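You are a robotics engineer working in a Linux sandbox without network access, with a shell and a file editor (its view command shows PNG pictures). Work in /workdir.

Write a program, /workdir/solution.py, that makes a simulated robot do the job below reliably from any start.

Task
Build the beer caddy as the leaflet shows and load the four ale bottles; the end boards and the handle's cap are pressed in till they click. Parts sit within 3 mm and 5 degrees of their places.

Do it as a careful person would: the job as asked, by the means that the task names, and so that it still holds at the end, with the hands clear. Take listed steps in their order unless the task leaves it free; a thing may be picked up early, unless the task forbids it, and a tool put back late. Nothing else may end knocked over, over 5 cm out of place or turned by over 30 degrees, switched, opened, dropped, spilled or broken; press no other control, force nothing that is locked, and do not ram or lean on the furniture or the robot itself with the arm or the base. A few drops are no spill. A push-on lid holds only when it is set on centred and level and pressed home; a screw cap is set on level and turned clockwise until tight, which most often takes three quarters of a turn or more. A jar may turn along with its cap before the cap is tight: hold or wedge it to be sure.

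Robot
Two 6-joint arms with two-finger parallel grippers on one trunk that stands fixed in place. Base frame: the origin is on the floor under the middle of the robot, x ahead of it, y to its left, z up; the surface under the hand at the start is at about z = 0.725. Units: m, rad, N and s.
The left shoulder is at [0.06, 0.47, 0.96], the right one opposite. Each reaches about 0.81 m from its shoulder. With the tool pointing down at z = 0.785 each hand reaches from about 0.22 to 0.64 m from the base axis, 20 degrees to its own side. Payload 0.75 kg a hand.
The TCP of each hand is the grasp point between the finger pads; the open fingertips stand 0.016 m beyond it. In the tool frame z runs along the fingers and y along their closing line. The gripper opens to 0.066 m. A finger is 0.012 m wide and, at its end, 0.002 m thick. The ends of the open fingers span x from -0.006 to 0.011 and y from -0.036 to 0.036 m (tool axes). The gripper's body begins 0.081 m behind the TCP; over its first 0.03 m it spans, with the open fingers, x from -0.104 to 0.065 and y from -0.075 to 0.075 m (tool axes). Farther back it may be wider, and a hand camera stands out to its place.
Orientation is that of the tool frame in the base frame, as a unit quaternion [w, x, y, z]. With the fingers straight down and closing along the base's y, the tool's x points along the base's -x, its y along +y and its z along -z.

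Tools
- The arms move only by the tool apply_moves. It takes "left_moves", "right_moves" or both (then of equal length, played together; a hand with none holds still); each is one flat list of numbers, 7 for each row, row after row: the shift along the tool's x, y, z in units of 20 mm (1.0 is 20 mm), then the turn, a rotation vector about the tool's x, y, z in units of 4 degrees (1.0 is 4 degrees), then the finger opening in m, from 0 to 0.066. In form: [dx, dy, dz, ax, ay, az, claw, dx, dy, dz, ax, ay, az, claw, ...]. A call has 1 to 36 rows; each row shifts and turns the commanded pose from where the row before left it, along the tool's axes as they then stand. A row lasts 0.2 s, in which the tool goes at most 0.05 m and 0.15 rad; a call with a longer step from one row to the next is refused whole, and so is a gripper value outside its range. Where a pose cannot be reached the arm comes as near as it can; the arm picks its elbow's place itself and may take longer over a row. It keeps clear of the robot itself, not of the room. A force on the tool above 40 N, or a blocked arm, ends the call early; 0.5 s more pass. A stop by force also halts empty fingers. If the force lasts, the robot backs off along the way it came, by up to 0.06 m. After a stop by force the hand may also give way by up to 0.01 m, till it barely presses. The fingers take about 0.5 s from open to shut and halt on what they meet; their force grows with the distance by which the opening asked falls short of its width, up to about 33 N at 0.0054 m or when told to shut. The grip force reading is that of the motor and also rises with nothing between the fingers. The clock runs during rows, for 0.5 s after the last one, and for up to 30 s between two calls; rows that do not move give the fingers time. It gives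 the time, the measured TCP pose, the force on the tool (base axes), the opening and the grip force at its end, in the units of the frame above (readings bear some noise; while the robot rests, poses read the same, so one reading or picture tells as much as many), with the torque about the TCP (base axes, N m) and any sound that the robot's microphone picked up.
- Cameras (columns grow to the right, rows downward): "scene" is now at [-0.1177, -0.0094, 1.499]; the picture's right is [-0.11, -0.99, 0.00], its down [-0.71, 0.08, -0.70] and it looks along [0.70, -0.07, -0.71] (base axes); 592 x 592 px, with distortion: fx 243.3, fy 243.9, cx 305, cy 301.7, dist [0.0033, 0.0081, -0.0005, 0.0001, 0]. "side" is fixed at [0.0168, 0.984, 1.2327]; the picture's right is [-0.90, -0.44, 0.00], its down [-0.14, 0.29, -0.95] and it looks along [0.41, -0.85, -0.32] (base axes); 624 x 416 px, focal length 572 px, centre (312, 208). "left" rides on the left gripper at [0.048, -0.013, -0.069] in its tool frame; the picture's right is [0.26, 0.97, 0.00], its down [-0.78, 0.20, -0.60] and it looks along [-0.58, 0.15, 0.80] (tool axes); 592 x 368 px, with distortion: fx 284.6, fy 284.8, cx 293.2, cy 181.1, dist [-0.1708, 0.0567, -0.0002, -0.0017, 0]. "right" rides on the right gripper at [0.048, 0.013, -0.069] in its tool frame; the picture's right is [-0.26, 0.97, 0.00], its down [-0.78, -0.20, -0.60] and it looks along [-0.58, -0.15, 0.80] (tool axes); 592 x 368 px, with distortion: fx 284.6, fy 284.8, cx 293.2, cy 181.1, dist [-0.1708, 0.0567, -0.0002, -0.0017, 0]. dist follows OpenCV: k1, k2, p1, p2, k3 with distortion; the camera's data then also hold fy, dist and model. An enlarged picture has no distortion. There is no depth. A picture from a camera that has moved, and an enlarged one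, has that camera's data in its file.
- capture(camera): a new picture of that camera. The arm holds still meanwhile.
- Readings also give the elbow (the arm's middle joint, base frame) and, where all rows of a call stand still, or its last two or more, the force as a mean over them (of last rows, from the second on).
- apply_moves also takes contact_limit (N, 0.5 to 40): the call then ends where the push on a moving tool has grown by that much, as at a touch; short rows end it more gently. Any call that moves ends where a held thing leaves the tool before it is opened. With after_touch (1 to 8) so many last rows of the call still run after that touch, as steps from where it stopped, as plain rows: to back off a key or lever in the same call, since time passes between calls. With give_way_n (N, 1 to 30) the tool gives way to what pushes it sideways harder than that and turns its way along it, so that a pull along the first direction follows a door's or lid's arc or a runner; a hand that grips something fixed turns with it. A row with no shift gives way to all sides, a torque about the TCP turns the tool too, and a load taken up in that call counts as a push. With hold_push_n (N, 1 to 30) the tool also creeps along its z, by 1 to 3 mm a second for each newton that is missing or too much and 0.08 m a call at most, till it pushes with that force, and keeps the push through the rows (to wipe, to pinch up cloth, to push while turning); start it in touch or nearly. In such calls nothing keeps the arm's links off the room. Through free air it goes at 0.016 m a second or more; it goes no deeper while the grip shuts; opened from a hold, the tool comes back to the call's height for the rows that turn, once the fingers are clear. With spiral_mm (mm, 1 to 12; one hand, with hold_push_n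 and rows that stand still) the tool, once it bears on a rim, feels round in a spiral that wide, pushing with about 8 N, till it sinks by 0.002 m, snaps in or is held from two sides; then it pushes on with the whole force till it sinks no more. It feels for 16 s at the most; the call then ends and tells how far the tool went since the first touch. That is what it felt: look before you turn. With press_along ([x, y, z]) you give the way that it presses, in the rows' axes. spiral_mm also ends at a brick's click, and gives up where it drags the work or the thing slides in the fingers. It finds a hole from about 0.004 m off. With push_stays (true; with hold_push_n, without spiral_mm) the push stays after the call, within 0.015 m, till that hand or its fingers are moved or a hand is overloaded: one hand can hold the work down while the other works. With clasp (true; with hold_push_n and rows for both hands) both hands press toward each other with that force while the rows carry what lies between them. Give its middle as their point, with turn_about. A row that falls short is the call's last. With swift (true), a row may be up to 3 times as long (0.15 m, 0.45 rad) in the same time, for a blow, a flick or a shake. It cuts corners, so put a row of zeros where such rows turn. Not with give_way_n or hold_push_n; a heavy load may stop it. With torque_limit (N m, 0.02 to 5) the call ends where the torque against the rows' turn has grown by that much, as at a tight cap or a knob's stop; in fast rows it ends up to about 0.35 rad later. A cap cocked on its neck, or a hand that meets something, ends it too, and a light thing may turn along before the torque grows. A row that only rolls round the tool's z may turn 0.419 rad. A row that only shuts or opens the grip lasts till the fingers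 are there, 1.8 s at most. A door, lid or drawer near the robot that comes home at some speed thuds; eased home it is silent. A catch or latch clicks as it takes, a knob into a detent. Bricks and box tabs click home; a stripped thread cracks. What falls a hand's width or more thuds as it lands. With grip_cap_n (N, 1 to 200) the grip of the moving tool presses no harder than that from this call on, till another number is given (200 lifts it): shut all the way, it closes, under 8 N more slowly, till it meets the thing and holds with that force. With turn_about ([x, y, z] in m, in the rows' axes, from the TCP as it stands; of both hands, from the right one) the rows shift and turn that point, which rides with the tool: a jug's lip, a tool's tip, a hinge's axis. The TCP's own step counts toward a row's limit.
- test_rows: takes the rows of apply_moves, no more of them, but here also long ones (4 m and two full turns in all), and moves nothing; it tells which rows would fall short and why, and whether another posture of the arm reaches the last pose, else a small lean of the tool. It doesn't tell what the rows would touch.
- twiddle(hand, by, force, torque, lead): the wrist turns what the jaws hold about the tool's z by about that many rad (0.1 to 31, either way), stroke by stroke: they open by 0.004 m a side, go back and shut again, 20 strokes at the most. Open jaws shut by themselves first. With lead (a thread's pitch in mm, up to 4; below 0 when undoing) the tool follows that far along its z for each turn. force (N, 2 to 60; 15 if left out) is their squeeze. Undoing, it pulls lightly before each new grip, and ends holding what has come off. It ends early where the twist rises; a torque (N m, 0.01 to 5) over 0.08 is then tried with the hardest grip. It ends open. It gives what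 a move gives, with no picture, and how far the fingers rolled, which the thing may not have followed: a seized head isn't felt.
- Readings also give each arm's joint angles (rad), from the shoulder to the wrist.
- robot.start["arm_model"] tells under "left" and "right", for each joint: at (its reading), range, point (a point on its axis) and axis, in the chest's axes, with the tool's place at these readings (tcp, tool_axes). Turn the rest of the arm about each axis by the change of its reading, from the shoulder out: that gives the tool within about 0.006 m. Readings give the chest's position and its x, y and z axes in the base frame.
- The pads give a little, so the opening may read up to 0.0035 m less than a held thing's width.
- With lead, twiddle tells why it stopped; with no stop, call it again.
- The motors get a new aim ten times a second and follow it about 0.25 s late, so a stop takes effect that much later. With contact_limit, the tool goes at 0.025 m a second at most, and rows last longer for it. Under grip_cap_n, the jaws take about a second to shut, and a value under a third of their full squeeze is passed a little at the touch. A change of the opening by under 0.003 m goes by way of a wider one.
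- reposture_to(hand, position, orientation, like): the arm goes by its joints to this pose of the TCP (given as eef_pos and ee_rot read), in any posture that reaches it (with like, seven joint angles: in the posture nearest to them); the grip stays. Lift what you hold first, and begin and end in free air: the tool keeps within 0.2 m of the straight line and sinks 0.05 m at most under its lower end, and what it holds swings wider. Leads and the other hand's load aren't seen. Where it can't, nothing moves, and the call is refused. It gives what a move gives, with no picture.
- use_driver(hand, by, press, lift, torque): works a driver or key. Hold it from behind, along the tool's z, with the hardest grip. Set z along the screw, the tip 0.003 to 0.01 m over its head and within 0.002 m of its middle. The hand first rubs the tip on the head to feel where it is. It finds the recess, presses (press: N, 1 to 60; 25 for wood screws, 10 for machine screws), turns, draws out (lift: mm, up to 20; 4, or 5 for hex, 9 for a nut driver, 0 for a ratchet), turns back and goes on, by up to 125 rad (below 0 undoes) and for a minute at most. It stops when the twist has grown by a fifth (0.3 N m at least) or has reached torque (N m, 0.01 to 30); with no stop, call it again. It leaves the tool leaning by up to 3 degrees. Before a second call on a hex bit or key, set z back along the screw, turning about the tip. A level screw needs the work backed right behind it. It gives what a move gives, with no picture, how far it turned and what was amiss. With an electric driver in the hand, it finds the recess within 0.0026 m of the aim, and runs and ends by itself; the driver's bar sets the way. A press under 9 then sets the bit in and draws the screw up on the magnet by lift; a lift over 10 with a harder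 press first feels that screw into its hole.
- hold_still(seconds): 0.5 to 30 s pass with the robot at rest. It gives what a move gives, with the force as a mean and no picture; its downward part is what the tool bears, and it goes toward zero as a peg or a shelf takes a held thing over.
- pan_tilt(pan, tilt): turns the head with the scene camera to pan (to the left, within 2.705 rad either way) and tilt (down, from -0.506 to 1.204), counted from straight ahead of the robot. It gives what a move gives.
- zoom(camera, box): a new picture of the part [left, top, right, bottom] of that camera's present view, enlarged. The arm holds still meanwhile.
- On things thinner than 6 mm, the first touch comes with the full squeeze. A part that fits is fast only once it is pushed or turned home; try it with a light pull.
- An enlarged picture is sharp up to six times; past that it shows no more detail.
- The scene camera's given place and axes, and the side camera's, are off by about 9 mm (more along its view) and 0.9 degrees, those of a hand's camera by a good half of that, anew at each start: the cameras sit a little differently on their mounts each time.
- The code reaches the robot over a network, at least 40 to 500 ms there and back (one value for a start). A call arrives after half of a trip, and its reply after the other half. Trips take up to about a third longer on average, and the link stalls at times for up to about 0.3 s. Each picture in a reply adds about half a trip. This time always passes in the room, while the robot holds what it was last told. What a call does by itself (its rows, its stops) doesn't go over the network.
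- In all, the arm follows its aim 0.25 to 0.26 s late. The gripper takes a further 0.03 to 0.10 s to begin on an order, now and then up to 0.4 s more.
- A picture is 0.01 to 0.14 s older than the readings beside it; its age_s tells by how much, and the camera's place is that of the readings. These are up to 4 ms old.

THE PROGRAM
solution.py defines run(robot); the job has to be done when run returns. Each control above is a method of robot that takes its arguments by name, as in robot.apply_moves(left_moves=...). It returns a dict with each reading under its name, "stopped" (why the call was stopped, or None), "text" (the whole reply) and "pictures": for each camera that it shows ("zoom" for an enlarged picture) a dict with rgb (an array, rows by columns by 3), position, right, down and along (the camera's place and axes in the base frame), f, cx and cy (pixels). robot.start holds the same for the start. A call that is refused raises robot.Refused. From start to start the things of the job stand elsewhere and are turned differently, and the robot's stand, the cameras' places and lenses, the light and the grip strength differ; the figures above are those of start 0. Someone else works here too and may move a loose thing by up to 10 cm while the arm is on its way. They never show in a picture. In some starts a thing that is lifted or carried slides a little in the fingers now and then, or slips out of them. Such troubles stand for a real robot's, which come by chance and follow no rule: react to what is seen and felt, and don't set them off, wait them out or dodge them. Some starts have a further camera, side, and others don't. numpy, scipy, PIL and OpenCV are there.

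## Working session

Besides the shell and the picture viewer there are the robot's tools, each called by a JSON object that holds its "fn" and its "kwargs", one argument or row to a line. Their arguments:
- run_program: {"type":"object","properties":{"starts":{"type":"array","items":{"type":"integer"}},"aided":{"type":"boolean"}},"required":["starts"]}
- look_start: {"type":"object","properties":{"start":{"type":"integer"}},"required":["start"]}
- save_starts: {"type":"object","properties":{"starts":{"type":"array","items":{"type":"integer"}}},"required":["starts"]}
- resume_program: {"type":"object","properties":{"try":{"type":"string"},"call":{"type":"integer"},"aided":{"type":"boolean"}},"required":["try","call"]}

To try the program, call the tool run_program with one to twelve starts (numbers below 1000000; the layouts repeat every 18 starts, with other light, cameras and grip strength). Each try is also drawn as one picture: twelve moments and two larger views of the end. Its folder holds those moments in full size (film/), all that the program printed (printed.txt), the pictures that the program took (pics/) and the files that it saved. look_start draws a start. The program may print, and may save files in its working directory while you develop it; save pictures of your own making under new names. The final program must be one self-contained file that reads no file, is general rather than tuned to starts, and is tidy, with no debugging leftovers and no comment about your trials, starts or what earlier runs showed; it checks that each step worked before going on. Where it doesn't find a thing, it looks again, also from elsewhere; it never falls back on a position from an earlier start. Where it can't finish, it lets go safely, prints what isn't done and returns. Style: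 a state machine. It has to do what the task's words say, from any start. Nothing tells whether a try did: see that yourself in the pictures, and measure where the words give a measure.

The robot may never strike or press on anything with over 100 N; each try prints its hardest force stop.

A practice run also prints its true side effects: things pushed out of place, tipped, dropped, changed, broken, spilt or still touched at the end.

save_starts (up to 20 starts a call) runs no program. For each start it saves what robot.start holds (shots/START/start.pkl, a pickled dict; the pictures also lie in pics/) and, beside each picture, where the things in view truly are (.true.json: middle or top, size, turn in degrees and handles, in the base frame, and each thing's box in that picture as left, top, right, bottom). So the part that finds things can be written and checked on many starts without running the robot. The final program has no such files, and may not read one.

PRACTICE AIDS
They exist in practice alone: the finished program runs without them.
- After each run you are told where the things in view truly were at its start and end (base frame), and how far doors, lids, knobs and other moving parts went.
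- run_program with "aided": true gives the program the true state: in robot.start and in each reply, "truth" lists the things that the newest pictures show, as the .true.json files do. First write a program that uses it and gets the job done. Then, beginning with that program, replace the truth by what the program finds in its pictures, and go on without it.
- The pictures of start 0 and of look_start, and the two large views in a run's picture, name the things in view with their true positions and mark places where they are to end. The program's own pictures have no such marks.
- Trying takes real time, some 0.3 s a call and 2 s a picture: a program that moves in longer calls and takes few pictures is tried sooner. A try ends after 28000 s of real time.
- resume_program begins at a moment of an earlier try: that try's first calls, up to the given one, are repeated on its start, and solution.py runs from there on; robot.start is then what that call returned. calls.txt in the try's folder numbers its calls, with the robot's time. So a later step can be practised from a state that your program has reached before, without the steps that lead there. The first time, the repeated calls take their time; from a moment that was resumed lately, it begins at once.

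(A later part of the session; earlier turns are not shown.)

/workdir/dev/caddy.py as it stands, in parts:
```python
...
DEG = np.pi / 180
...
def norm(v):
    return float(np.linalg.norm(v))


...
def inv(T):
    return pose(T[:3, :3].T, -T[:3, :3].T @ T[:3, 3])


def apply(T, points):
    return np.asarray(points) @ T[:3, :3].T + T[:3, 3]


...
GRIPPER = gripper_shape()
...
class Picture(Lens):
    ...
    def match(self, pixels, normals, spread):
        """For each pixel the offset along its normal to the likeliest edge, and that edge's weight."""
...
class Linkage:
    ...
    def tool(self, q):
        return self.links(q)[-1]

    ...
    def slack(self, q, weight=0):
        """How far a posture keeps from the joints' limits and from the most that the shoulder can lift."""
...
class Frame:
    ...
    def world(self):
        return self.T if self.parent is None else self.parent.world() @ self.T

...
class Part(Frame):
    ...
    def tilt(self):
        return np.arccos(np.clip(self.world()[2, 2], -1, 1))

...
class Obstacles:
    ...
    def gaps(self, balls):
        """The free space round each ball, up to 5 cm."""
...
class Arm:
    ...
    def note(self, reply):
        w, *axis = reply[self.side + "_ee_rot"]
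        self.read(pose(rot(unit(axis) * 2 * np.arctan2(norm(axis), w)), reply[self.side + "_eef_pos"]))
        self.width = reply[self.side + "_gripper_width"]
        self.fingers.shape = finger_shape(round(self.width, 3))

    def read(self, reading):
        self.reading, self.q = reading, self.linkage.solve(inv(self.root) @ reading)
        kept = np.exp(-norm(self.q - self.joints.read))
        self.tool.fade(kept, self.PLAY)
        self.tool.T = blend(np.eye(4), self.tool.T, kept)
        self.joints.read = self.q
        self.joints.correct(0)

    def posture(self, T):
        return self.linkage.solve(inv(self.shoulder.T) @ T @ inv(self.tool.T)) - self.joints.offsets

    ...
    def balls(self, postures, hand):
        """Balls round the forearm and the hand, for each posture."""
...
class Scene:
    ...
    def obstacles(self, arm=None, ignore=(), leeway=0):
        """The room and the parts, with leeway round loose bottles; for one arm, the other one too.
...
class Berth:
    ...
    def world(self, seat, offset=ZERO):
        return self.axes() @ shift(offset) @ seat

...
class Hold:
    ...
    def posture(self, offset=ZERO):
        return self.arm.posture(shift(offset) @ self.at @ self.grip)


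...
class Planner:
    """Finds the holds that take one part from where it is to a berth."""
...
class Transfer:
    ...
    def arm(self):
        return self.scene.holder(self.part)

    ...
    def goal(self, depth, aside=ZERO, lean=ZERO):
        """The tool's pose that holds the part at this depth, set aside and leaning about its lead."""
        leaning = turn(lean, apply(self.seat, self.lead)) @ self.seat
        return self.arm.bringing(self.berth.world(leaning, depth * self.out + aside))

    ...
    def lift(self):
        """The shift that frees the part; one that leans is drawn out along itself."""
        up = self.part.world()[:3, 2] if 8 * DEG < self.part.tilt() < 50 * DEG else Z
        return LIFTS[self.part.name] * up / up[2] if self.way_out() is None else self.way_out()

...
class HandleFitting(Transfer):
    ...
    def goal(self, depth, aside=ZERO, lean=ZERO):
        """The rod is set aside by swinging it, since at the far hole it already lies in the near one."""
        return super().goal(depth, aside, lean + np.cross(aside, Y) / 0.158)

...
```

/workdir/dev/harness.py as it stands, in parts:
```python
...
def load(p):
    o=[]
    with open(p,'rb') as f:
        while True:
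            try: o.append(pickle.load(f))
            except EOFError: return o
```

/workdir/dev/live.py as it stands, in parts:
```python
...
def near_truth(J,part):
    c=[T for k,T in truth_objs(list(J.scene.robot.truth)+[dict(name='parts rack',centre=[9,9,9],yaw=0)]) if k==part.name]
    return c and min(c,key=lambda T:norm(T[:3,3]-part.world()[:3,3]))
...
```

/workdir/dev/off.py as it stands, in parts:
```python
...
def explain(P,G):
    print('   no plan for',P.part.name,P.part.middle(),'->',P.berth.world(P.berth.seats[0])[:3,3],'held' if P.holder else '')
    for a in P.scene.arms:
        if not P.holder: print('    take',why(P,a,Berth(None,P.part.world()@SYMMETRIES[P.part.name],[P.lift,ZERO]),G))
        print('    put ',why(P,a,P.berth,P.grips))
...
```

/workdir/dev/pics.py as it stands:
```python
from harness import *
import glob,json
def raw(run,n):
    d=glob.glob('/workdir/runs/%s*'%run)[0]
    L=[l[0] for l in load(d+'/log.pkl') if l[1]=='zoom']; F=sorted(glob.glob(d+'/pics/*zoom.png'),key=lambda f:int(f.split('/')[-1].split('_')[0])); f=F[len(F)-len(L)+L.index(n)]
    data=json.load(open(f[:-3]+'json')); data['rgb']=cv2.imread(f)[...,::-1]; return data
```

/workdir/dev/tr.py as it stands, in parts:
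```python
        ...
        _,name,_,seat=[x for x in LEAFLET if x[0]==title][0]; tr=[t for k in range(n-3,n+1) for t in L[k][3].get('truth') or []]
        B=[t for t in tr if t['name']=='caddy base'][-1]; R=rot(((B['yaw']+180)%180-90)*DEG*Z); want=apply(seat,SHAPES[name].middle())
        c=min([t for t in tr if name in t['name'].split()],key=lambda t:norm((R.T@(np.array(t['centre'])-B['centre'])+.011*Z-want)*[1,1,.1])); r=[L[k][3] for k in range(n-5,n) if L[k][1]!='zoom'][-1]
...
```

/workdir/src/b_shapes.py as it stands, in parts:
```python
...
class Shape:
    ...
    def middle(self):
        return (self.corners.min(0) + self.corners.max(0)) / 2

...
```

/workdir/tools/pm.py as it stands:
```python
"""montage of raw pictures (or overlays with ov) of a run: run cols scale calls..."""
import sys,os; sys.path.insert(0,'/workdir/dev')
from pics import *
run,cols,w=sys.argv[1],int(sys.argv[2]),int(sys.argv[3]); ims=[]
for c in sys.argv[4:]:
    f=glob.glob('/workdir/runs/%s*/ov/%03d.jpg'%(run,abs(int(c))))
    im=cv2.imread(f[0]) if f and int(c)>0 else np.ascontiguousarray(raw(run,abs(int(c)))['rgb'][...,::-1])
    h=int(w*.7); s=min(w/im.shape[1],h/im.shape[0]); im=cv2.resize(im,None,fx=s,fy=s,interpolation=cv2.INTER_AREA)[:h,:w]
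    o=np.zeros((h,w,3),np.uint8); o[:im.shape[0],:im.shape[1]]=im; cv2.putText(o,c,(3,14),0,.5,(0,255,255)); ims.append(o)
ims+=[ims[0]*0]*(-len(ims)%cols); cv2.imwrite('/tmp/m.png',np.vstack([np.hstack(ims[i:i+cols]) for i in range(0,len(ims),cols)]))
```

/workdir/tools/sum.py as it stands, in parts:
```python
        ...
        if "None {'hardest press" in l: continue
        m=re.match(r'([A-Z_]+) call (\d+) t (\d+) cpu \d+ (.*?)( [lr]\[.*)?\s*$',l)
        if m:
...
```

```bash
cd /workdir; python3 tools/pm.py 046_start106 3 480 68 71 73 75 76 78; cd dev; cat > a_.py <<'E'
from off import *
d='/workdir/runs/046_start106'
L={l[0]:l for l in load(d+'/log.pkl')}
for n in range(66,88):
    _,name,k,r=L[n]
    if name=='apply_moves' and 'left_moves' in k: print(n,r['left_eef_pos'],r['left_gripper_width'],r['left_grasp_force'])
    for t in r.get('truth') or []:
        if 'bottle' in t['name'] and t['centre'][2]>.83: print(n,t['centre'],t['tilt'])
for n in (68,75,78,87):
    J=pickle.load(open(d+'/state_%d.pkl'%n,'rb')); S=J.scene; T=J.transfer; p=T.part
    print(n,'mid',p.middle()*1e3,'tilt',p.tilt()/DEG,'grip',inv(p.T)[:3,3]*1e3,'seat',T.seat[:3,3], 'meet',T.holds[1].at[:3,3])
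P=Planner(S,p,T.berth,T.lift(),(),[h.at for h in T.holds[1:]]); explain(P,T.arm.grips)
E
python3 a_.py
```

```text
66 [0.3625, 0.158, 0.8766] 0.0304 25.3
67 [0.3628, 0.1582, 0.9039] 0.0304 25.3
67 [0.372, 0.167, 0.855] 0
68 [0.372, 0.167, 0.855] 0
69 [0.268, -0.0322, 0.9533] 0.0267 25.1
69 [0.294, -0.027, 0.857] 2
70 [0.2673, -0.034, 0.9541] 0.0267 24.7
70 [0.293, -0.029, 0.857] 3
71 [0.293, -0.029, 0.857] 3
72 [0.293, -0.029, 0.858] 3
73 [0.293, -0.029, 0.858] 3
74 [0.292, -0.029, 0.859] 2
75 [0.292, -0.029, 0.859] 2
76 [0.292, -0.029, 0.859] 2
77 [0.292, -0.03, 0.86] 2
78 [0.292, -0.03, 0.86] 2
79 [0.292, -0.03, 0.86] 2
80 [0.292, -0.03, 0.86] 2
81 [0.292, -0.03, 0.86] 2
82 [0.292, -0.03, 0.86] 2
83 [0.291, -0.03, 0.861] 2
84 [0.291, -0.03, 0.861] 2
85 [0.291, -0.03, 0.861] 2
86 [0.291, -0.03, 0.861] 2
87 [0.291, -0.03, 0.861] 2
68 mid [361.35 168.79 854.74] tilt 0.6229808159725839 grip [ -0.45  -5.74 158.01] seat [ 0.53 -0.16  0.72] meet [ 0.27 -0.03  0.81]
75 mid [277.76 -32.01 860.08] tilt 1.195482872499429 grip [  1.63 -12.92 203.02] seat [ 0.53 -0.16  0.72] meet [ 0.27 -0.03  0.81]
78 mid [281.62 -28.12 859.72] tilt 2.2536354913136787 grip [  0.59 -12.74 205.09] seat [ 0.53 -0.16  0.72] meet [ 0.27 -0.03  0.81]
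87 mid [281.81 -25.5  859.95] tilt 3.967942395900237 grip [  0.13 -10.5  206.19] seat [ 0.53 -0.16  0.72] meet [ 0.27 -0.03  0.81]
   no plan for bottle [ 0.28 -0.03  0.86] -> [ 0.53 -0.16  0.72] held
    put  left n=1008 slack ok per step [10  5 31 55] all 0 best -0.03
    put  right n=1008 slack ok per step [496 506 487 472] all 468 best 0.69 gaps max [50. 50. 50. 50.] joint 50.0 n 287
```

View /tmp/m.png

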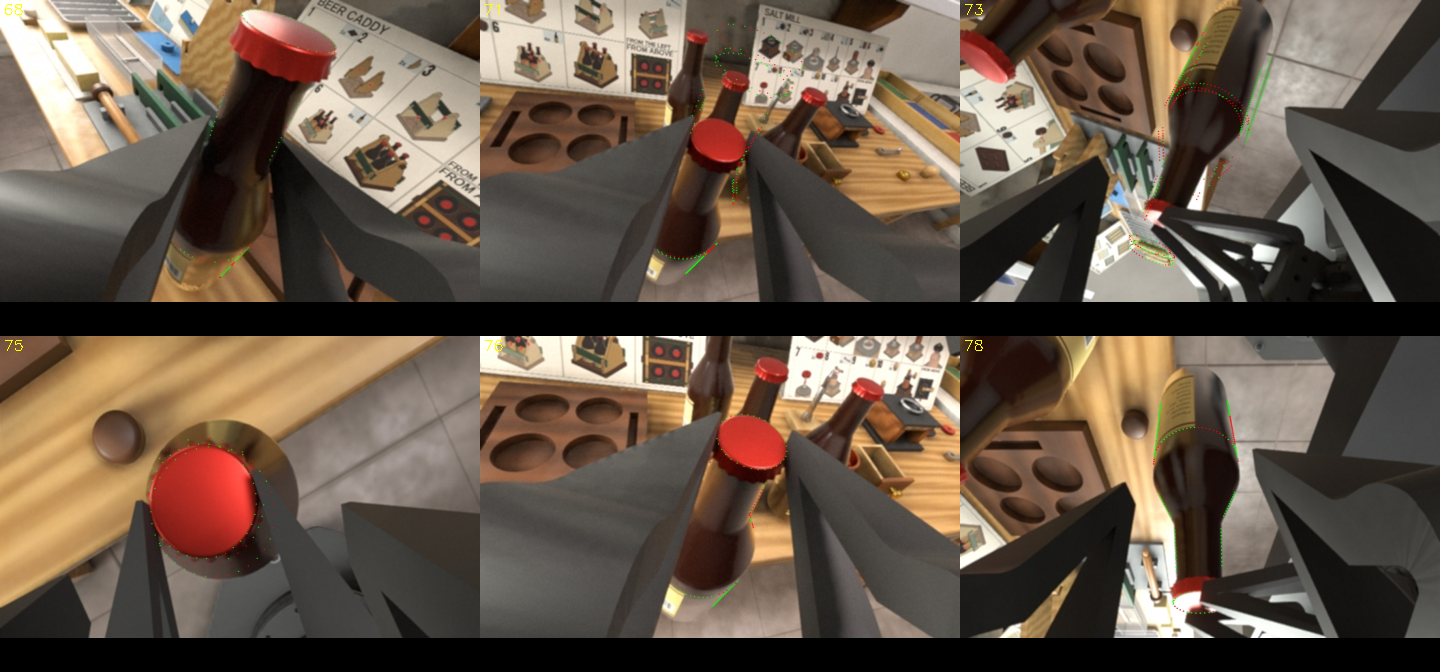

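```bash
cd /workdir/dev; cat > slide.py <<'E'
from harness import *
import glob
for d in sum([sorted(glob.glob('/workdir/runs/%s*'%t)) for t in sys.argv[2:]],[]):
    out=''
    for st,n,title in re.findall(r"^([A-Z_]+) call (\d+) t \d+ cpu \d+ (.*)$",open(d+'/log.txt').read(),re.M):
        if sys.argv[1] in title and st in('CARRY','HAND_OVER','RELEASE'):
            J=pickle.load(open(d+'/state_%s.pkl'%n,'rb')); T=J.transfer
            if not T.arm: continue
            g=inv(T.part.T); c=apply(g,(.0027,0,.005))*1e3
            out+=' %s%s%.0f/%.0f°'%({'C':'','H':'H','R':'>'}[st[0]],T.arm.side[0]*(st[0]!='R'),c[2],np.arccos(-g[2,2])/DEG)+';'*(st[0]=='R')
    print(d[-8:],out)
E
python3 slide.py bottle 041 042 044 045 046; cat > a_.py <<'E'
from off import *
d='/workdir/runs/046_start119'
L={l[0]:l for l in load(d+'/log.pkl')}
for n in (255,265,270,275):
    J=pickle.load(open(d+'/state_%d.pkl'%n,'rb')); S=J.scene; T=J.transfer; p=T.part; a=T.arm
    print(n,'cost %.1f'%T.cost,'grip',inv(p.T)[:3,3]*1e3,inv(p.T)[:3,2],'q',a.q)
    for dep in (.065,.045,.033,0):
        q=a.posture(T.goal(dep)); print('   ',dep,q,'slack %.3f %.3f'%(a.linkage.slack(q),a.linkage.slack(q,.4)),'gap',S.obstacles(ignore=[p]).gaps(a.balls(q[None],GRIPPER.balls)).min().round(3))
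print(a.linkage.low,a.linkage.high)
for n in range(545,556):
    _,name,k,r=L[n]
    if name=='apply_moves': print(n,r['right_eef_pos'],r['right_joint angles'],r['right_ft_force'],r['left_eef_pos'],r['left_ft_force'],r.get('heard'))
E
python3 a_.py; grep -A22 "GRASP call .*back slat" ../runs/046_start119/log.txt | cut -c1-150
```

```text
_start62  r185/29° >185/29°; r183/48° >183/50°; r200/29° >199/30°; r200/21° >204/19°; r200/49° >202/50°; r198/50° >199/50°;
_start70  Hl162/80° r197/18° >197/21°; l203/41° >202/41°; r203/50° r206/46°
_start74  r201/29° >198/31°; r200/51° >200/51°; r201/29° >205/30°; r185/49° >190/50°; r201/51° >201/50°;
_start83  r187/51° >187/50°;
_start76  r200/29° >200/30°; r186/51° >186/50°; l196/29° >195/29°; r199/42° r199/34° >201/33°; r161/60° r162/60° >162/57°; r186/51° >187/49°;
_start79  r184/51° >183/50°; r200/51° >200/50°; r200/30° >202/30°; r201/50° >201/47°; r185/41° >186/40°;
_start86  r201/50° >201/50°; r200/39° >199/39°; r201/33° >202/28°; r201/59° >202/60°; r200/50° >201/50°;
_start87  r183/38° >183/39°; r187/21° >188/20°; Hr160/79° l199/21° >199/19°; r200/40° >199/40°; r201/59° >205/59°; r185/49° >191/51°;
_start90 
_start93  r185/50° >184/50°; r199/43° >203/39°; r199/31°
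_start95  r186/30° >186/30°;
_start96  r185/29° >185/30°; r186/31° >186/30°; r200/41° r196/38° >194/37°; r199/30° >200/30°; r199/51° >201/49°; r186/42° >187/40°;
start100  r186/41° >193/39°; r186/49° >187/50°; r198/42° >198/38°; r201/30° >207/30°; r201/51° >203/50°; r202/50° r186/49° >192/48°;
start102  r186/42° >186/40°; r199/40° >199/39°; r200/19° >200/19°; r186/51° >187/48°; r184/50° r184/41° >184/39°;
start103  r199/30° >199/30°; r199/20° >199/20°; r201/49° >201/50°; r200/50° r188/48° >182/46°;
_start99  r206/20° >204/19°; r199/60° >201/58°; r198/39° >198/40°; r184/51° >185/50°; r184/48° r186/51° >195/55°;
start106  Hl160/80°
start107  r184/50° >185/50°; r185/41° >193/41°; r200/42° >200/40°; r201/19° >201/21°; r201/50° >205/50°; r201/51° >202/48°;
start108  r200/50° >203/50°; r199/49° >211/50°; r199/31° >199/28°; r201/50° >210/53°; r200/50° >199/48°;
start119  r186/50° >186/50°; r185/50° >184/50°; Hr160/80° l199/21° >198/20°; r201/41° >203/39°; r204/50° r198/59° >202/60°; r186/50° >186/50°;
255 cost 7.0 grip [ -1.06 -23.55  37.23] [ 0.05 -0.02 -1.  ] q [ 0.76  1.02  0.44 -0.04  1.65  2.41]
    0.065 [ 0.77  1.04  0.44 -0.04  1.66  2.4 ] slack 0.065 0.065 gap 0.031
    0.045 [ 0.77  1.02  0.53 -0.04  1.58  2.4 ] slack 0.154 0.154 gap 0.031
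    0.033 [ 0.77  1.03  0.57 -0.04  1.54  2.4 ] slack 0.192 0.192 gap 0.031
    0 [ 0.77  1.04  0.64 -0.04  1.45  2.4 ] slack 0.177 0.177 gap 0.023
265 cost 7.0 grip [ -1.   -16.    37.47] [ 0.   -0.07 -1.  ] q [ 0.8   1.09  0.38 -0.1   1.65  2.43]
    0.065 [ 0.8   1.16  0.2  -0.11  1.78  2.41] slack -0.179 -0.179 gap 0.04
    0.045 [ 0.8   1.19  0.2  -0.11  1.75  2.42] slack -0.179 -0.179 gap 0.034
    0.033 [ 0.8   1.16  0.3  -0.11  1.68  2.42] slack -0.079 -0.079 gap 0.031
    0 [ 0.8   1.14  0.46 -0.11  1.55  2.43] slack 0.081 0.081 gap 0.018
270 cost 7.0 grip [ -0.74 -11.29  37.46] [ 0.01 -0.05 -1.  ] q [ 0.8   1.12  0.33 -0.1   1.67  2.43]
    0.065 [ 0.8   1.16  0.2  -0.09  1.77  2.43] slack -0.179 -0.179 gap 0.043
    0.045 [ 0.8   1.19  0.2  -0.09  1.73  2.43] slack -0.179 -0.179 gap 0.035
    0.033 [ 0.8   1.15  0.33 -0.08  1.65  2.43] slack -0.050 -0.050 gap 0.032
    0 [ 0.8   1.13  0.47 -0.08  1.52  2.43] slack 0.091 0.091 gap 0.019
275 cost 2.3 grip [-1.52 11.69 36.21] [ 0.01 -0.04 -1.  ] q [ 0.8   1.12  0.33 -0.1   1.67  2.42]
    0.065 [ 0.78  0.92  0.66 -0.04  1.46 -0.73] slack 0.287 0.287 gap 0.035
    0.045 [ 0.78  0.93  0.72 -0.04  1.4  -0.73] slack 0.292 0.292 gap 0.03
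    0.033 [ 0.78  0.94  0.74 -0.04  1.37 -0.73] slack 0.285 0.285 gap 0.023
    0 [ 0.78  0.97  0.79 -0.04  1.28 -0.73] slack 0.254 0.254 gap 0.013
[-2.97 -1.74  0.38 -2.97  0.2  -2.97] [2.97 1.22 3.03 2.97 2.12 2.97]
545 [0.4142, -0.061, 0.9233] [0.572, 0.476, 0.0, 1.772, 1.513, 0.866, -2.149] [-1.5, 0.1, -0.2] [0.3535, 0.4077, 1.0618] [0.3, -1.2, -0.4] None
546 [0.4143, -0.0605, 0.924] [0.572, 0.476, 0.0, 1.772, 1.511, 0.867, -2.147] [0.3, -0.9, -0.2] [0.396, 0.192, 0.9104] [-0.2, 0.0, 0.4] None
547 [0.4143, -0.0604, 0.9242] [0.572, 0.476, 0.0, 1.77, 1.511, 0.867, -2.147] [-1.0, -0.3, 0.3] [0.3937, 0.1739, 0.904] [0.3, 0.0, 0.8] None
548 [0.4143, -0.0603, 0.9243] [0.572, 0.476, 0.0, 1.77, 1.511, 0.869, -2.147] [-0.9, 0.1, -0.2] [0.3915, 0.1742, 0.9061] [-0.8, -1.0, 0.7] None
549 [0.4148, -0.0601, 0.9251] [0.59, 0.454, 0.0, 1.742, 1.377, 0.819, -2.0] [-0.8, -9.4, 1.1] [0.3914, 0.16, 0.9074] [-3.0, 8.9, 1.7] None
550 [0.415, -0.0603, 0.925] [0.59, 0.454, 0.0, 1.744, 1.382, 0.815, -2.014] [1.8, -12.4, -0.9] [0.3917, 0.1595, 0.9073] [-2.7, 14.0, 2.7] None
551 [0.4152, -0.0603, 0.9251] [0.59, 0.454, 0.0, 1.744, 1.382, 0.813, -2.014] [0.5, -16.1, 0.6] [0.3918, 0.1589, 0.9076] [-2.1, 17.4, 0.4] None
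552 [0.4139, -0.0583, 0.9257] [0.595, 0.452, 0.0, 1.744, 1.384, 0.813, -2.018] [2.5, -16.9, -1.4] [0.3912, 0.1573, 0.907] [0.1, 20.5, 0.7] None
553 [0.4125, -0.0575, 0.926] [0.599, 0.452, 0.0, 1.742, 1.381, 0.812, -2.007] [-0.7, -0.8, -1.7] [0.3878, 0.1542, 0.9076] [-0.6, 2.3, 0.4] pop
554 [0.4126, -0.0575, 0.9259] [0.597, 0.452, 0.0, 1.744, 1.384, 0.813, -2.011] [-0.7, 0.2, 0.3] [0.3899, 0.1907, 0.9138] [0.8, 0.0, -0.5] None
555 [0.413, -0.0573, 0.9285] [0.597, 0.449, 0.0, 1.742, 1.384, 0.813, -2.009] [-0.8, 0.2, -1.5] [0.3899, 0.1908, 0.9138] [1.5, 0.0, -0.8] None
GRASP call 243 t 640 cpu 40 the back slat l[  0 -18  34] z[ 0.4  0.1 -0.9][ 0.7  0.5  2.1 -1.1  0.3  0.3]
      see 245 left slat ok 0.83/119/z1 moved 1.7 mm 1.9 deg
  grip left 251 0 -> 11.1
      see 253 left slat ok 0.80/52/z4 0.83/50/z4 moved 8.5 mm 2.2 deg
PLAN call 253 t 674 cpu 40 the back slat 
CARRY call 253 t 674 cpu 40 the back slat 
FIT call 255 t 690 cpu 41 the back slat 
      see 257 right base ok 0.93/726/z3 moved 1.3 mm 0.2 deg
      see 257 right slat ok 0.63/227/z2 0.65/228/z2 0.67/223/z3 moved 9.4 mm 1.6 deg
      see 258 left base ok 0.92/334/z3 moved 2.3 mm 0.3 deg
      see 258 left slat ok 0.86/57/z3 moved 0.4 mm 2.5 deg
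      see 259 scene base ok 0.77/928/z4 0.78/934/z3 moved 0.6 mm 0.2 deg
      see 259 scene slat ok 0.72/140/z1 0.73/142/z1 moved 0.3 mm 0.5 deg
  watch 259 off [ 2.3  9.5 78. ] [ 0.2  9.4 70.5] rot [-2.6  1.5  0.7] doubt [0.3 1.1 0.8] caddy [402.6  30.2] 0.5
      see 263 right base ok 0.95/722/z1 moved 0.3 mm 0.1 deg
      see 263 right slat ok 0.75/192/z2 0.75/190/z3 0.81/204/z3 moved 2.3 mm 0.8 deg
      see 264 left base ok 0.87/301/z6 moved 2.7 mm 0.3 deg
      see 264 left slat ok 0.94/47/z1 moved 0.1 mm 0.3 deg
      see 265 scene base ok 0.81/924/z4 0.82/926/z2 moved 0.8 mm 0.2 deg
      see 265 scene slat ok 0.68/141/z1 0.70/140/z3 moved 1.9 mm 1.5 deg
  watch 265 off [ 0.9 -0.5 54.1] [-0.6 -0.5 50.4] rot [-1.3 -0.6  0.5] doubt [0.3 1.1 0.8] caddy [402.8  30.2] 0.5
FIT: the left arm can't get there
RECOVER call 265 t 712 cpu 42 the back slat 
```

```bash
cd /workdir/dev; cat > slide2.py <<'E'
from harness import *
import glob
for d in sum([sorted(glob.glob('/workdir/runs/%s*'%t)) for t in sys.argv[1:]],[]):
    L={l[0]:l for l in load(d+'/log.pkl')}; print(d[-8:])
    sts=re.findall(r"^([A-Z_]+) call (\d+) t \d+ cpu \d+ (.*)$",open(d+'/log.txt').read(),re.M)
    for i,(st,n,title) in enumerate(sts):
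        if 'bottle' in title and st=='CARRY' and 'aside' not in title:
            J=pickle.load(open(d+'/state_%s.pkl'%n,'rb')); T=J.transfer; a=T.arm; g=inv(T.part.T)
            m=next(int(x[1]) for x in sts[i:] if x[0] in('RELEASE','RECOVER')); out=''; new=True; w0=None
            for c in range(int(n)-1,m+1):
                r=L[c][3]
                if L[c][1]=='apply_moves': a.note(r); new=True; w0=w0 or a.width
                elif new:
                    P=apply(a.tool.world(),(.0027,0,.005)); t=[t for t in r.get('truth') or [] if 'bottle' in t['name'] and norm(t['centre'][:2]-P[:2])<.03]
                    if t: out+=' %.0f'%((P[2]-t[0]['centre'][2])*1e3+103); new=False
            print('  %s %2.0f° w %.1f>%.1f'%(a.side[0],np.arccos(-g[2,2])/DEG,w0*1e3,a.width*1e3),out)
E
python3 slide2.py 045 046_start107 046_start108 046_start119; cd ..; python3 tools/pm.py 046_start119 3 480 243 245 253; grep -B12 "GRASP call 243" runs/046_start119/log.txt | cut -c1-120; cd dev; cat > a_.py <<'E'
from harness import *
L={l[0]:l for l in load('/workdir/runs/046_start119/log.pkl')}
for n in range(238,258):
    _,name,k,r=L[n]
    if name=='apply_moves': print(n,r['left_eef_pos'],r['left_gripper_width'],r['left_ft_force'])
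    elif n in(239,243,245,253,257): print(n,[(t['centre'],t['tilt']) for t in r.get('truth') or [] if 'slat' in t['name']])
E
python3 a_.py
```

```text
start100
  r 42° w 26.5>26.5  197 198 199 199 199 198 198
  r 30° w 26.5>26.6  200 207 206 206 206 206 206
  r 51° w 26.6>26.5  201 202 202 202 202 203 202
  r 50° w 26.5>0.0  202
  r 49° w 26.6>25.0  186 186 186 185 186 185 192
start102
  r 40° w 26.6>26.6  200 199 200 199 199 199 200
  r 19° w 26.6>26.7  200 200 200 200 199 200 200
  r 51° w 26.6>26.5  184 184 185 185 185 184 185
  r 50° w 26.6>0.0  184
  r 41° w 27.2>27.2  184 184 184 184 184 184 184
start103
  r 30° w 26.7>26.7  199 199 200 200 199 199 199 198 199 200 200
  r 20° w 26.7>26.7  199 200 199 199 200 200 200
  r 49° w 26.7>26.7  201 201 201 201 201 200 201
  r 50° w 26.4>0.0  201
  r 48° w 23.5>23.2  181 182 182 182 181 182 182
_start99
  r 60° w 26.7>26.7  199 200 200 199 199 200 199 200 200 200
  r 39° w 26.7>26.7  198 198 199 197 198 198 198
  r 51° w 26.7>26.7  183 185 184 184 184 184 184 184 184 184
  r 48° w 26.7>0.0  183
  r 51° w 26.7>26.4  183 184 185 184 184 185 184 185 185
start107
  r 42° w 26.5>26.5  200 199 200 199 199 200 200 200
  r 19° w 26.5>26.5  200 201 200 200 201 201 201
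  r 50° w 26.5>26.5  200 200 201 200 201 200 205
  r 51° w 26.5>26.5  200 200 200 201 201 200 200 200 200 200 200 200
start108
  r 49° w 26.7>26.7  199 203 209 210 210 210 210 210
  r 31° w 26.7>26.7  199 199 199 199 200 199 199
  r 50° w 26.7>26.7  201 205 205 205 205 205 205 204
  r 50° w 26.7>26.7  199 199 199 200 199 199 199
start119
  l 21° w 26.7>26.7  198 197 197 197 197 197 197 197
  r 41° w 26.7>26.7  201 201 200 200 200 200 200 203
  r 50° w 26.5>0.0  203
  r 59° w 26.5>26.5  199 200 199 199 200 199 199 199 199
  r 50° w 26.2>26.2  185 186 186 185 186 185 186
      see 238 left board ok 0.92/301/z1 moved 0.8 mm 0.4 deg
  seated? [ 0.2 -0.3  0.1  0.2 -0.1  0. ]
CHOOSE call 238 t 626 cpu 39 the left end board 
LOCATE call 238 t 626 cpu 39 the back slat 
      see 239 scene bottle ok 0.71/36/z0 moved 0.3 mm 0.0 deg
      see 239 scene bottle ok 0.81/163/z1 moved 0.3 mm 0.0 deg
      see 239 scene cap NO 0.00/4/z0 0.00/4/z0 0.00/4/z0 moved 0.0 mm 0.0 deg
      see 239 scene bottle ok 0.62/185/z2 0.66/185/z1 0.66/185/z1 moved 1.2 mm 0.0 deg
      see 239 scene bottle ok 0.60/154/z2 0.63/156/z1 0.63/156/z1 moved 1.3 mm 0.0 deg
      see 240 side cap NO 0.00/0/z0 0.00/0/z0 0.00/0/z0 moved 0.0 mm 0.0 deg
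      see 243 left slat ok 0.21/244/z3 0.45/212/z3 0.82/155/z4 moved 10.5 mm 26.3 deg
PLAN call 243 t 640 cpu 40 the back slat 
GRASP call 243 t 640 cpu 40 the back slat l[  0 -18  34] z[ 0.4  0.1 -0.9][ 0.7  0.5  2.1 -1.1  0.3  0.3]
239 [([0.415, 0.262, 0.753], 0), ([0.46, 0.269, 0.753], 0)]
241 [0.2161, 0.0269, 0.94] 0.0284 [0.9, 2.2, 0.1]
242 [0.3404, 0.2809, 0.9322] 0.0284 [1.8, -1.7, -0.3]
243 [([0.415, 0.262, 0.753], 0), ([0.46, 0.269, 0.753], 0)]
244 [0.3947, 0.2563, 0.7944] 0.0257 [-1.4, 1.4, 1.2]
245 [([0.415, 0.262, 0.753], 0), ([0.46, 0.269, 0.753], 0)]
246 [0.3955, 0.255, 0.7929] 0.0257 [-0.9, -0.1, 1.0]
247 [0.3946, 0.2547, 0.793] 0.0257 [0.4, -0.1, -0.1]
248 [0.3954, 0.2538, 0.7935] 0.0257 [-0.9, -0.1, -0.2]
249 [0.4136, 0.2505, 0.7706] 0.0251 [-7.3, 3.2, 19.8]
250 [0.4142, 0.2505, 0.7706] 0.0248 [-6.8, 3.6, 19.6]
251 [0.4137, 0.2501, 0.7683] 0.0111 [-4.2, 3.4, 11.9]
252 [0.3916, 0.2574, 0.7997] 0.007 [0.8, -0.8, -4.5]
253 [([0.41, 0.266, 0.782], 23), ([0.46, 0.276, 0.773], 7)]
254 [0.4356, 0.1616, 1.0776] 0.0067 [-3.0, 2.1, -2.0]
255 [0.4931, 0.0685, 0.9006] 0.0067 [2.2, -0.9, 0.5]
256 [0.4918, 0.0688, 0.8981] 0.0067 [-0.4, 1.0, -1.8]
257 [([0.492, 0.093, 0.881], 3), ([0.459, 0.277, 0.753], 0)]
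```

View /tmp/m.png

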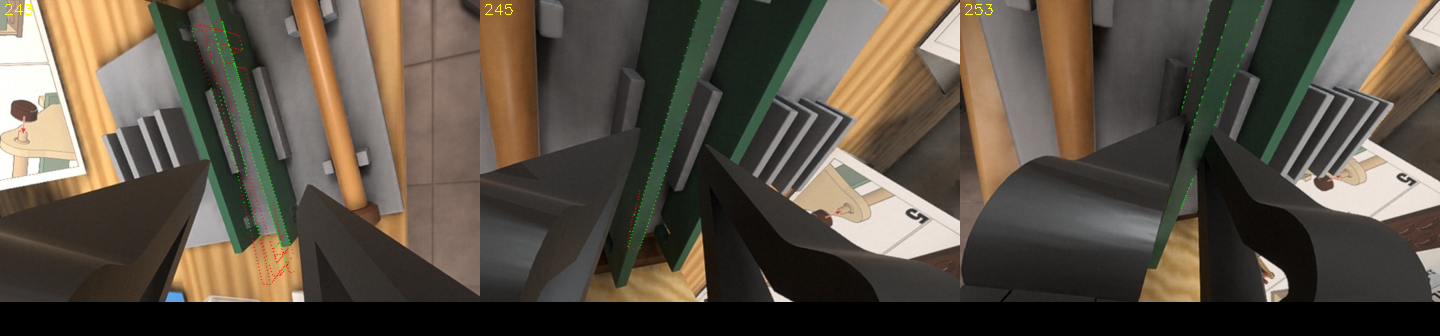

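```bash
cd /workdir/dev; cat > a_.py <<'E'
from harness import *
import glob,collections
L={l[0]:l for l in load('/workdir/runs/046_start119/log.pkl')}
last={}
for n in range(1,240):
    _,name,k,r=L[n]
    for t in r.get('truth') or []:
        if t['name'] in('parts rack','caddy base') and norm(np.subtract(t['centre'],last.get(t['name'],0)))>.003: last[t['name']]=t['centre']; print(n,t['name'][-4:],t['centre'],t['yaw'],t['tilt'],end='; ')
print()
F=collections.defaultdict(list)
for d in sorted(glob.glob('/workdir/runs/04[2-6]*')):
    L={l[0]:l for l in load(d+'/log.pkl')}
    for l in open(d+'/log.txt'):
        m=re.match(r'([A-Z_]+) call (\d+) t (\d+) cpu \d+ (.*?)( [lr]\[.*)?\s*$',l)
        if m: st,title=m[1],m[4]; first=True
        m=re.match(r'  grip (\w+) (\d+) 0 -> (.*)',l)
        if m and first and st=='GRASP':
            first=False; f=norm(L[int(m[2])-1][3][m[1]+'_ft_force']); F[title.split()[-1]].append((round(f),float(m[3]),d[-3:].strip('t')+'@'+m[2]))
for k,v in F.items(): print(k,len(v),sorted(v)[-4:],'widths',min(x[1] for x in v),max(x[1] for x in v))
print(F['base'])
E
python3 a_.py; awk '/LOCATE call 84/{f=1} /CARRY/{if(f)exit} f' ../runs/046_start119/log.txt | grep -v "bottle\|cap" | cut -c1-130; awk '/LOCATE call 179/{f=1} /FIT/{if(f)exit} f' ../runs/046_start119/log.txt | grep -v "bottle\|cap" | cut -c1-130;
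```

```text
1 base [0.515, 0.065, 0.736] -90.0 0; 1 rack [0.47, 0.297, 0.745] -87.0 0; 91 base [0.454, 0.074, 0.736] -90.0 0; 118 base [0.455, 0.077, 0.757] -94.0 0; 120 base [0.417, 0.052, 0.756] -89.0 1; 123 base [0.415, 0.05, 0.747] -89.0 0; 124 base [0.413, 0.051, 0.736] -89.0 0; 198 rack [0.455, 0.268, 0.745] -81.0 0; 
bottle 79 [(2, 26.8, '96@93'), (2, 27.0, '99@351'), (3, 26.6, '76@72'), (3, 26.7, '99@435')] widths 23.5 30.4
cap 18 [(2, 28.5, '99@372'), (2, 28.6, '119@469'), (2, 28.9, '79@418'), (3, 28.5, '87@113')] widths 27.6 29.0
base 18 [(3, 45.2, '96@117'), (4, 30.9, '102@95'), (4, 44.7, '103@110'), (4, 45.2, '103@94')] widths 0.0 45.5
board 30 [(3, 11.5, '90@163'), (3, 11.5, '99@104'), (3, 11.8, '79@154'), (5, 11.4, '107@113')] widths 11.3 11.8
slat 30 [(2, 7.1, '107@190'), (2, 38.8, '96@308'), (2, 39.0, '95@355'), (21, 11.1, '119@251')] widths 6.7 39.0
handle 15 [(1, 28.4, '96@373'), (1, 28.5, '93@320'), (2, 28.5, '79@307'), (17, 28.6, '119@366')] widths 28.1 28.6
[(1, 45.1, '76@118'), (3, 45.2, '79@73'), (2, 44.8, '86@91'), (2, 45.3, '87@136'), (1, 44.6, '90@77'), (2, 44.8, '93@68'), (2, 44.7, '95@93'), (3, 45.2, '96@117'), (2, 44.9, '100@131'), (4, 30.9, '102@95'), (2, 45.5, '102@115'), (4, 45.2, '103@94'), (4, 44.7, '103@110'), (1, 45.3, '99@80'), (2, 45.2, '107@90'), (1, 45.1, '108@79'), (2, 0.0, '119@96'), (2, 45.1, '119@117')]
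LOCATE call 84 t 208 cpu 21 the base 
      see 88 left base ok 0.98/458/z1 moved 0.9 mm 0.2 deg
PLAN call 88 t 223 cpu 22 the base 
GRASP call 88 t 223 cpu 22 the base l[-2  2 30] z[ 0.2 -0.3 -0.9][ 0.7  0.9  1.2  0.   0.6 -0.1]
      see 90 left base ok 0.94/400/z1 moved 1.5 mm 0.1 deg
  grip left 96 0 -> 0.0
GRASP: the fingers shut to 0 mm, not on the base
RECOVER call 96 t 251 cpu 22 the base 
  grip left 97 0.062 -> 61.6
      see 100 left base NO 0.28/435/z3 0.30/432/z2 0.50/471/z4 moved 0.0 mm 0.0 deg
      see 102 left base NO 0.27/587/z3 0.29/550/z2 0.39/564/z4 moved 0.0 mm 0.0 deg
   spot 103 left base False [520,42,60]0.44 [556,42,59]0.33 [520,48,59]0.23
      see 105 scene base ok 0.92/477/z2 moved 0.7 mm 0.0 deg
   spot 105 scene base [444.  54.] [442,30,71]0.30 [448,12,71]0.34 [448,48,70]0.37
      see 107 left base ok 0.95/449/z3 moved 1.9 mm 0.5 deg
  seated? [41.1 23.2  0.4 -0.3 -0.1 -1.4]
CHOOSE call 107 t 276 cpu 26 the base 
LOCATE call 107 t 276 cpu 26 the base 
      see 110 left base ok 0.94/590/z2 moved 0.1 mm 0.2 deg
PLAN call 110 t 282 cpu 27 the base 
GRASP call 110 t 282 cpu 27 the base l[ 0  0 30] z[ 0.1 -0.1 -1. ][ 0.8  0.9  1.3 -0.   0.8 -0. ]
      see 112 left base ok 0.97/388/z2 moved 0.9 mm 0.2 deg
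  grip left 117 0 -> 45.1
      see 119 left base ok 0.96/243/z1 moved 1.2 mm 3.2 deg
PLAN call 119 t 307 cpu 28 the base 
LOCATE call 179 t 457 cpu 33 the left end board 
      see 187 left board ok 0.91/311/z1 moved 0.5 mm 0.5 deg
PLAN call 187 t 482 cpu 34 the left end board 
GRASP call 187 t 482 cpu 34 the left end board l[ 40   0 114] z[ 0.  -0.7 -0.7][-0.   0.7  1.4  0.8  1.1 -1.9]
      see 189 left board ok 0.91/220/z1 moved 1.2 mm 0.3 deg
  grip left 195 0 -> 11.3
      see 197 left board ok 0.67/97/z4 0.74/94/z4 0.70/98/z2 moved 10.0 mm 7.3 deg
PLAN call 197 t 515 cpu 35 the left end board 
CARRY call 197 t 515 cpu 35 the left end board 
```

```bash
cd /workdir/dev; cat > a_.py <<'E'
from harness import *
import glob,collections
L={l[0]:l for l in load('/workdir/runs/046_start119/log.pkl')}
for n in [*range(187,201),*range(358,369)]:
    _,name,k,r=L[n]
    print(n,(r['left_eef_pos'],r['left_ft_force']) if name=='apply_moves' else k['camera'],[(t['name'][-4:],t['centre'],t['tilt']) for t in r.get('truth') or [] if t['centre'][1]>.15 and t['name'] in('caddy end board','parts rack','caddy handle')] if n in(189,194,195,196,197,198,360,365,366,367) else '')
for d in sorted(glob.glob('/workdir/runs/04[2-6]*')):
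    c=[t['centre'] for l in load(d+'/log.pkl') for t in l[3].get('truth') or [] if t['name']=='parts rack']
    print(d[-8:],((np.array(c[-1])-c[0])*1e3).round()[:2],round(max(x[2] for x in c)*1e3-745),end='; ')
E
python3 a_.py; awk '/LOCATE call 354/{f=1} /CARRY/{if(f)exit} f' ../runs/046_start119/log.txt | grep -v "bottle\|cap" | cut -c1-130; grep -h -A4 "GRASP.*end board" ../runs/04[2-6]*/log.txt | grep "GRASP\|moved" | sed 's/.*board \([lr]\[[^]]*\] z\[[^]]*\]\).*/\n\1/; s/.*moved//' | tr -d '\n' | sed 's/\([lr]\[\)/\n\1/g' | awk '{print}' | cut -c1-75 | paste - -
```

```text
187 left 
188 ([0.5586, 0.3915, 0.8913], [-1.2, -0.5, 0.9]) 
189 left [('ndle', [0.376, 0.287, 0.751], 90), ('oard', [0.572, 0.303, 0.837], 0), ('rack', [0.47, 0.297, 0.745], 0)]
190 ([0.5588, 0.3929, 0.8849], [-0.3, -1.1, -0.2]) 
191 ([0.5598, 0.3929, 0.8868], [-0.3, -0.4, -0.7]) 
192 ([0.5611, 0.3924, 0.8869], [-0.4, -0.4, -0.7]) 
193 ([0.5656, 0.3428, 0.8399], [1.7, -0.4, 0.3]) 
194 ([0.565, 0.3429, 0.8395], [0.1, -0.9, 0.3]) [('ndle', [0.376, 0.287, 0.751], 90), ('oard', [0.572, 0.303, 0.837], 0), ('rack', [0.47, 0.297, 0.745], 0)]
195 ([0.5648, 0.3428, 0.8395], [-0.4, 0.0, 0.5]) [('ndle', [0.376, 0.287, 0.751], 90), ('oard', [0.574, 0.303, 0.837], 1), ('rack', [0.471, 0.297, 0.745], 0)]
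196 ([0.5633, 0.3424, 0.8959], [0.3, 0.6, -1.8]) [('ndle', [0.376, 0.287, 0.751], 90), ('oard', [0.571, 0.323, 0.865], 0), ('rack', [0.471, 0.297, 0.745], 0)]
197 left [('ndle', [0.376, 0.287, 0.751], 90), ('oard', [0.571, 0.322, 0.866], 0), ('rack', [0.471, 0.297, 0.745], 0)]
198 ([0.4266, 0.1696, 1.0357], [0.3, 0.3, 0.4]) [('ndle', [0.362, 0.249, 0.751], 90), ('oard', [0.459, 0.182, 0.988], 3), ('rack', [0.455, 0.268, 0.745], 0)]
199 ([0.3583, 0.1075, 0.8992], [1.0, -0.2, 1.6]) 
200 ([0.358, 0.1076, 0.8991], [-0.1, -0.1, 1.4]) 
358 ([0.3822, 0.3353, 0.8256], [-0.5, -0.7, 0.6]) 
359 left 
360 ([0.3037, 0.3673, 0.7791], [1.2, 0.7, -0.2]) [('ndle', [0.363, 0.256, 0.751], 90), ('rack', [0.455, 0.274, 0.745], 0)]
361 ([0.3033, 0.3674, 0.779], [0.4, 0.3, -0.2]) 
362 left 
363 ([0.3009, 0.3667, 0.7759], [-1.0, 0.5, -1.6]) 
364 ([0.3202, 0.3498, 0.7506], [-7.5, 6.4, 20.3]) 
365 ([0.3207, 0.3496, 0.7507], [-5.4, 3.3, 15.3]) [('ndle', [0.368, 0.253, 0.751], 90), ('rack', [0.462, 0.27, 0.745], 0)]
366 ([0.3209, 0.3498, 0.7487], [-1.3, 0.5, 3.2]) [('ndle', [0.369, 0.252, 0.753], 88), ('rack', [0.462, 0.27, 0.745], 0)]
367 ([0.3227, 0.3518, 0.7867], [1.2, 0.2, 0.9]) [('ndle', [0.368, 0.251, 0.791], 88), ('rack', [0.462, 0.27, 0.745], 0)]
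368 left 
_start76 [-1.  0.] 0; _start79 [-1.  0.] 0; _start86 [2. 0.] 0; _start87 [0. 0.] 0; _start75 [0. 0.] 0; _start77 [0. 0.] 0; _start81 [0. 0.] 0; _start84 [0. 0.] 0; _start90 [-1.  0.] 0; _start93 [1. 0.] 0; _start95 [0. 0.] 0; _start96 [1. 0.] 0; start100 [0. 0.] 0; start102 [0. 0.] 0; start103 [0. 0.] 0; _start99 [-1.  0.] 0; start106 [0. 0.] 0; start107 [-1.  0.] 0; start108 [0. 0.] 0; start119 [ -8. -27.] 22; LOCATE call 354 t 913 cpu 51 the handle 
      see 359 left handle ok 0.16/231/z1 0.34/205/z4 0.87/285/z6 moved 33.3 mm 7.1 deg
PLAN call 359 t 925 cpu 52 the handle 
GRASP call 359 t 925 cpu 52 the handle l[  0   2 -10] z[ 0.5 -0.4 -0.7][ 0.2  0.5  2.7  2.6  0.7 -0.8]
      see 362 left handle ok 0.91/148/z1 moved 1.3 mm 0.3 deg
  grip left 366 0 -> 28.6
      see 368 left handle ok 0.83/116/z4 moved 6.5 mm 2.6 deg
PLAN call 368 t 951 cpu 52 the handle 
	l[  2   0 161] z[-0.   0.5 -0.9] 1.6 mm 0.5 deg 1.1 mm 0.4 deg
l[-44   0 111] z[-0.   0.5 -0.9] 1.2 mm 0.5 deg 0.3 mm 0.8 deg	l[-44   0 110] z[ 0.  -0.7 -0.7] 1.5 mm 0.5 deg 0.4 mm 0.3 deg
l[ 40   0 114] z[ 0.  -0.7 -0.7] 0.8 mm 0.1 deg 2.5 mm 1.0 deg	l[-44   0 110] z[-0.1 -0.7 -0.7] 1.5 mm 0.3 deg 2.2 mm 0.3 deg
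l[ 40   0 114] z[-0.1 -0.7 -0.7] 2.6 mm 0.5 deg 3.2 mm 1.1 deg	l[  2   0 162] z[ 0.  -0.7 -0.7] 2.0 mm 0.4 deg 1.6 mm 0.7 deg
l[ 40   0 114] z[ 0.  -0.7 -0.7] 1.1 mm 0.8 deg 2.2 mm 0.7 deg	l[ 44   0 110] z[ 0.  -0.7 -0.7] 1.0 mm 0.3 deg 1.1 mm 0.2 deg
l[ 40   0 114] z[ 0.  -0.7 -0.7] 0.4 mm 0.5 deg 1.7 mm 0.5 deg	l[ 24   0 142] z[-0.  -0.9 -0.5] 1.4 mm 0.3 deg 3.6 mm 3.6 deg
l[ 41   0 115] z[-0.  -1.  -0.3] 0.2 mm 0.4 deg 4.0 mm 3.9 deg	l[  2   0 162] z[-0.  -0.7 -0.7] 1.6 mm 0.4 deg 4.6 mm 4.0 deg
l[  3   0 160] z[ 0. -0. -1.] 1.8 mm 0.3 deg 1.8 mm 0.5 deg	l[-44   0 110] z[ 0.  -0.7 -0.7] 1.3 mm 0.3 deg 1.0 mm 0.2 deg
l[ 40   0 114] z[ 0.  -0.7 -0.7] 0.2 mm 0.7 deg 2.8 mm 0.9 deg	l[  2   0 162] z[ 0.  -0.7 -0.7] 1.3 mm 0.3 deg 0.0 mm 0.0 deg
l[ 40   0 114] z[ 0.  -0.7 -0.7] 1.1 mm 0.4 deg 6.0 mm 6.3 deg	l[-44   0 110] z[ 0.  -0.7 -0.7] 1.2 mm 0.9 deg 3.9 mm 3.1 deg
l[ 40   0 114] z[ 0.  -0.7 -0.7] 0.4 mm 0.1 deg 3.9 mm 1.6 deg	l[-44   0 110] z[ 0.  -0.7 -0.7] 1.3 mm 0.4 deg 1.5 mm 0.5 deg
l[ 40   0 114] z[ 0.  -0.7 -0.7] 1.0 mm 0.3 deg 6.6 mm 4.0 deg	l[  2   0 161] z[ 0.   0.5 -0.9] 1.6 mm 0.5 deg 1.7 mm 1.1 deg
l[ 40   0 114] z[ 0.  -0.7 -0.7] 0.7 mm 0.6 deg 7.0 mm 6.2 deg	r[ 24   0 142] z[ 0.1  0.9 -0.5] 1.2 mm 0.2 deg 2.2 mm 1.5 deg
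l[  3   0 160] z[ 0. -0. -1.] 1.8 mm 0.3 deg 0.9 mm 1.9 deg	l[ 44   0 110] z[-0.  -0.7 -0.7] 3.6 mm 0.1 deg 1.4 mm 0.2 deg
l[ 40   0 114] z[ 0.  -0.7 -0.7] 0.6 mm 0.4 deg 1.8 mm 0.5 deg	l[  2   0 162] z[ 0.  -0.7 -0.7] 2.4 mm 0.4 deg 1.6 mm 1.0 deg
l[ 40   0 114] z[ 0.  -0.7 -0.7] 1.2 mm 0.3 deg 10.0 mm 7.3 deg	
```

```bash
cd /workdir; python3 tools/pm.py 046_start119 3 480 189 197 201; awk '/CARRY call 197/{f=1} /RELEASE/{if(f)exit} f' runs/046_start119/log.txt | grep -v "base ok" | cut -c1-150 | head -14
```

```text
CARRY call 197 t 515 cpu 35 the left end board 
FIT call 199 t 527 cpu 35 the left end board 
      see 201 right board NO 0.36/295/z4 0.33/272/z2 0.37/306/z4 moved 0.0 mm 0.0 deg
      see 202 left board ok 0.76/86/z2 0.74/95/z1 0.73/89/z1 moved 1.2 mm 1.9 deg
      see 203 scene board NO 0.21/365/z1 0.20/365/z1 moved 0.0 mm 0.0 deg
  watch 203 off [10.5 -0.7 44.7] [10.4 -1.2 48.7] rot [-0.1 -2.9 -0.3] doubt [1.3 0.5 0.9] caddy [402.5  30.5] 0.4
      see 207 right board ok 0.22/308/z2 0.25/302/z4 0.83/337/z5 moved 30.5 mm 6.9 deg
      see 208 left board ok 0.92/122/z2 moved 0.5 mm 0.3 deg
      see 209 scene board ok 0.84/373/z3 0.88/373/z2 moved 1.3 mm 0.1 deg
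  watch 209 off [-13.8 -16.1  14.2] [-14.1 -23.5  14. ] rot [-10.8   0.6  -5.2] doubt [0.2 0.3 0.4] caddy [402.6  29.7] 0.3
      see 213 right board ok 0.86/344/z4 moved 2.5 mm 1.6 deg
      see 214 left board ok 0.92/125/z2 moved 0.3 mm 0.3 deg
      see 215 scene board ok 0.83/372/z3 0.85/365/z2 moved 1.0 mm 0.2 deg
  watch 215 off [-5.6 -3.4 14.2] [-5.6 -5.  13.3] rot [-7.1  0.7 -1.2] doubt [0.2 0.3 0.4] caddy [402.8  29.8] 0.2
```

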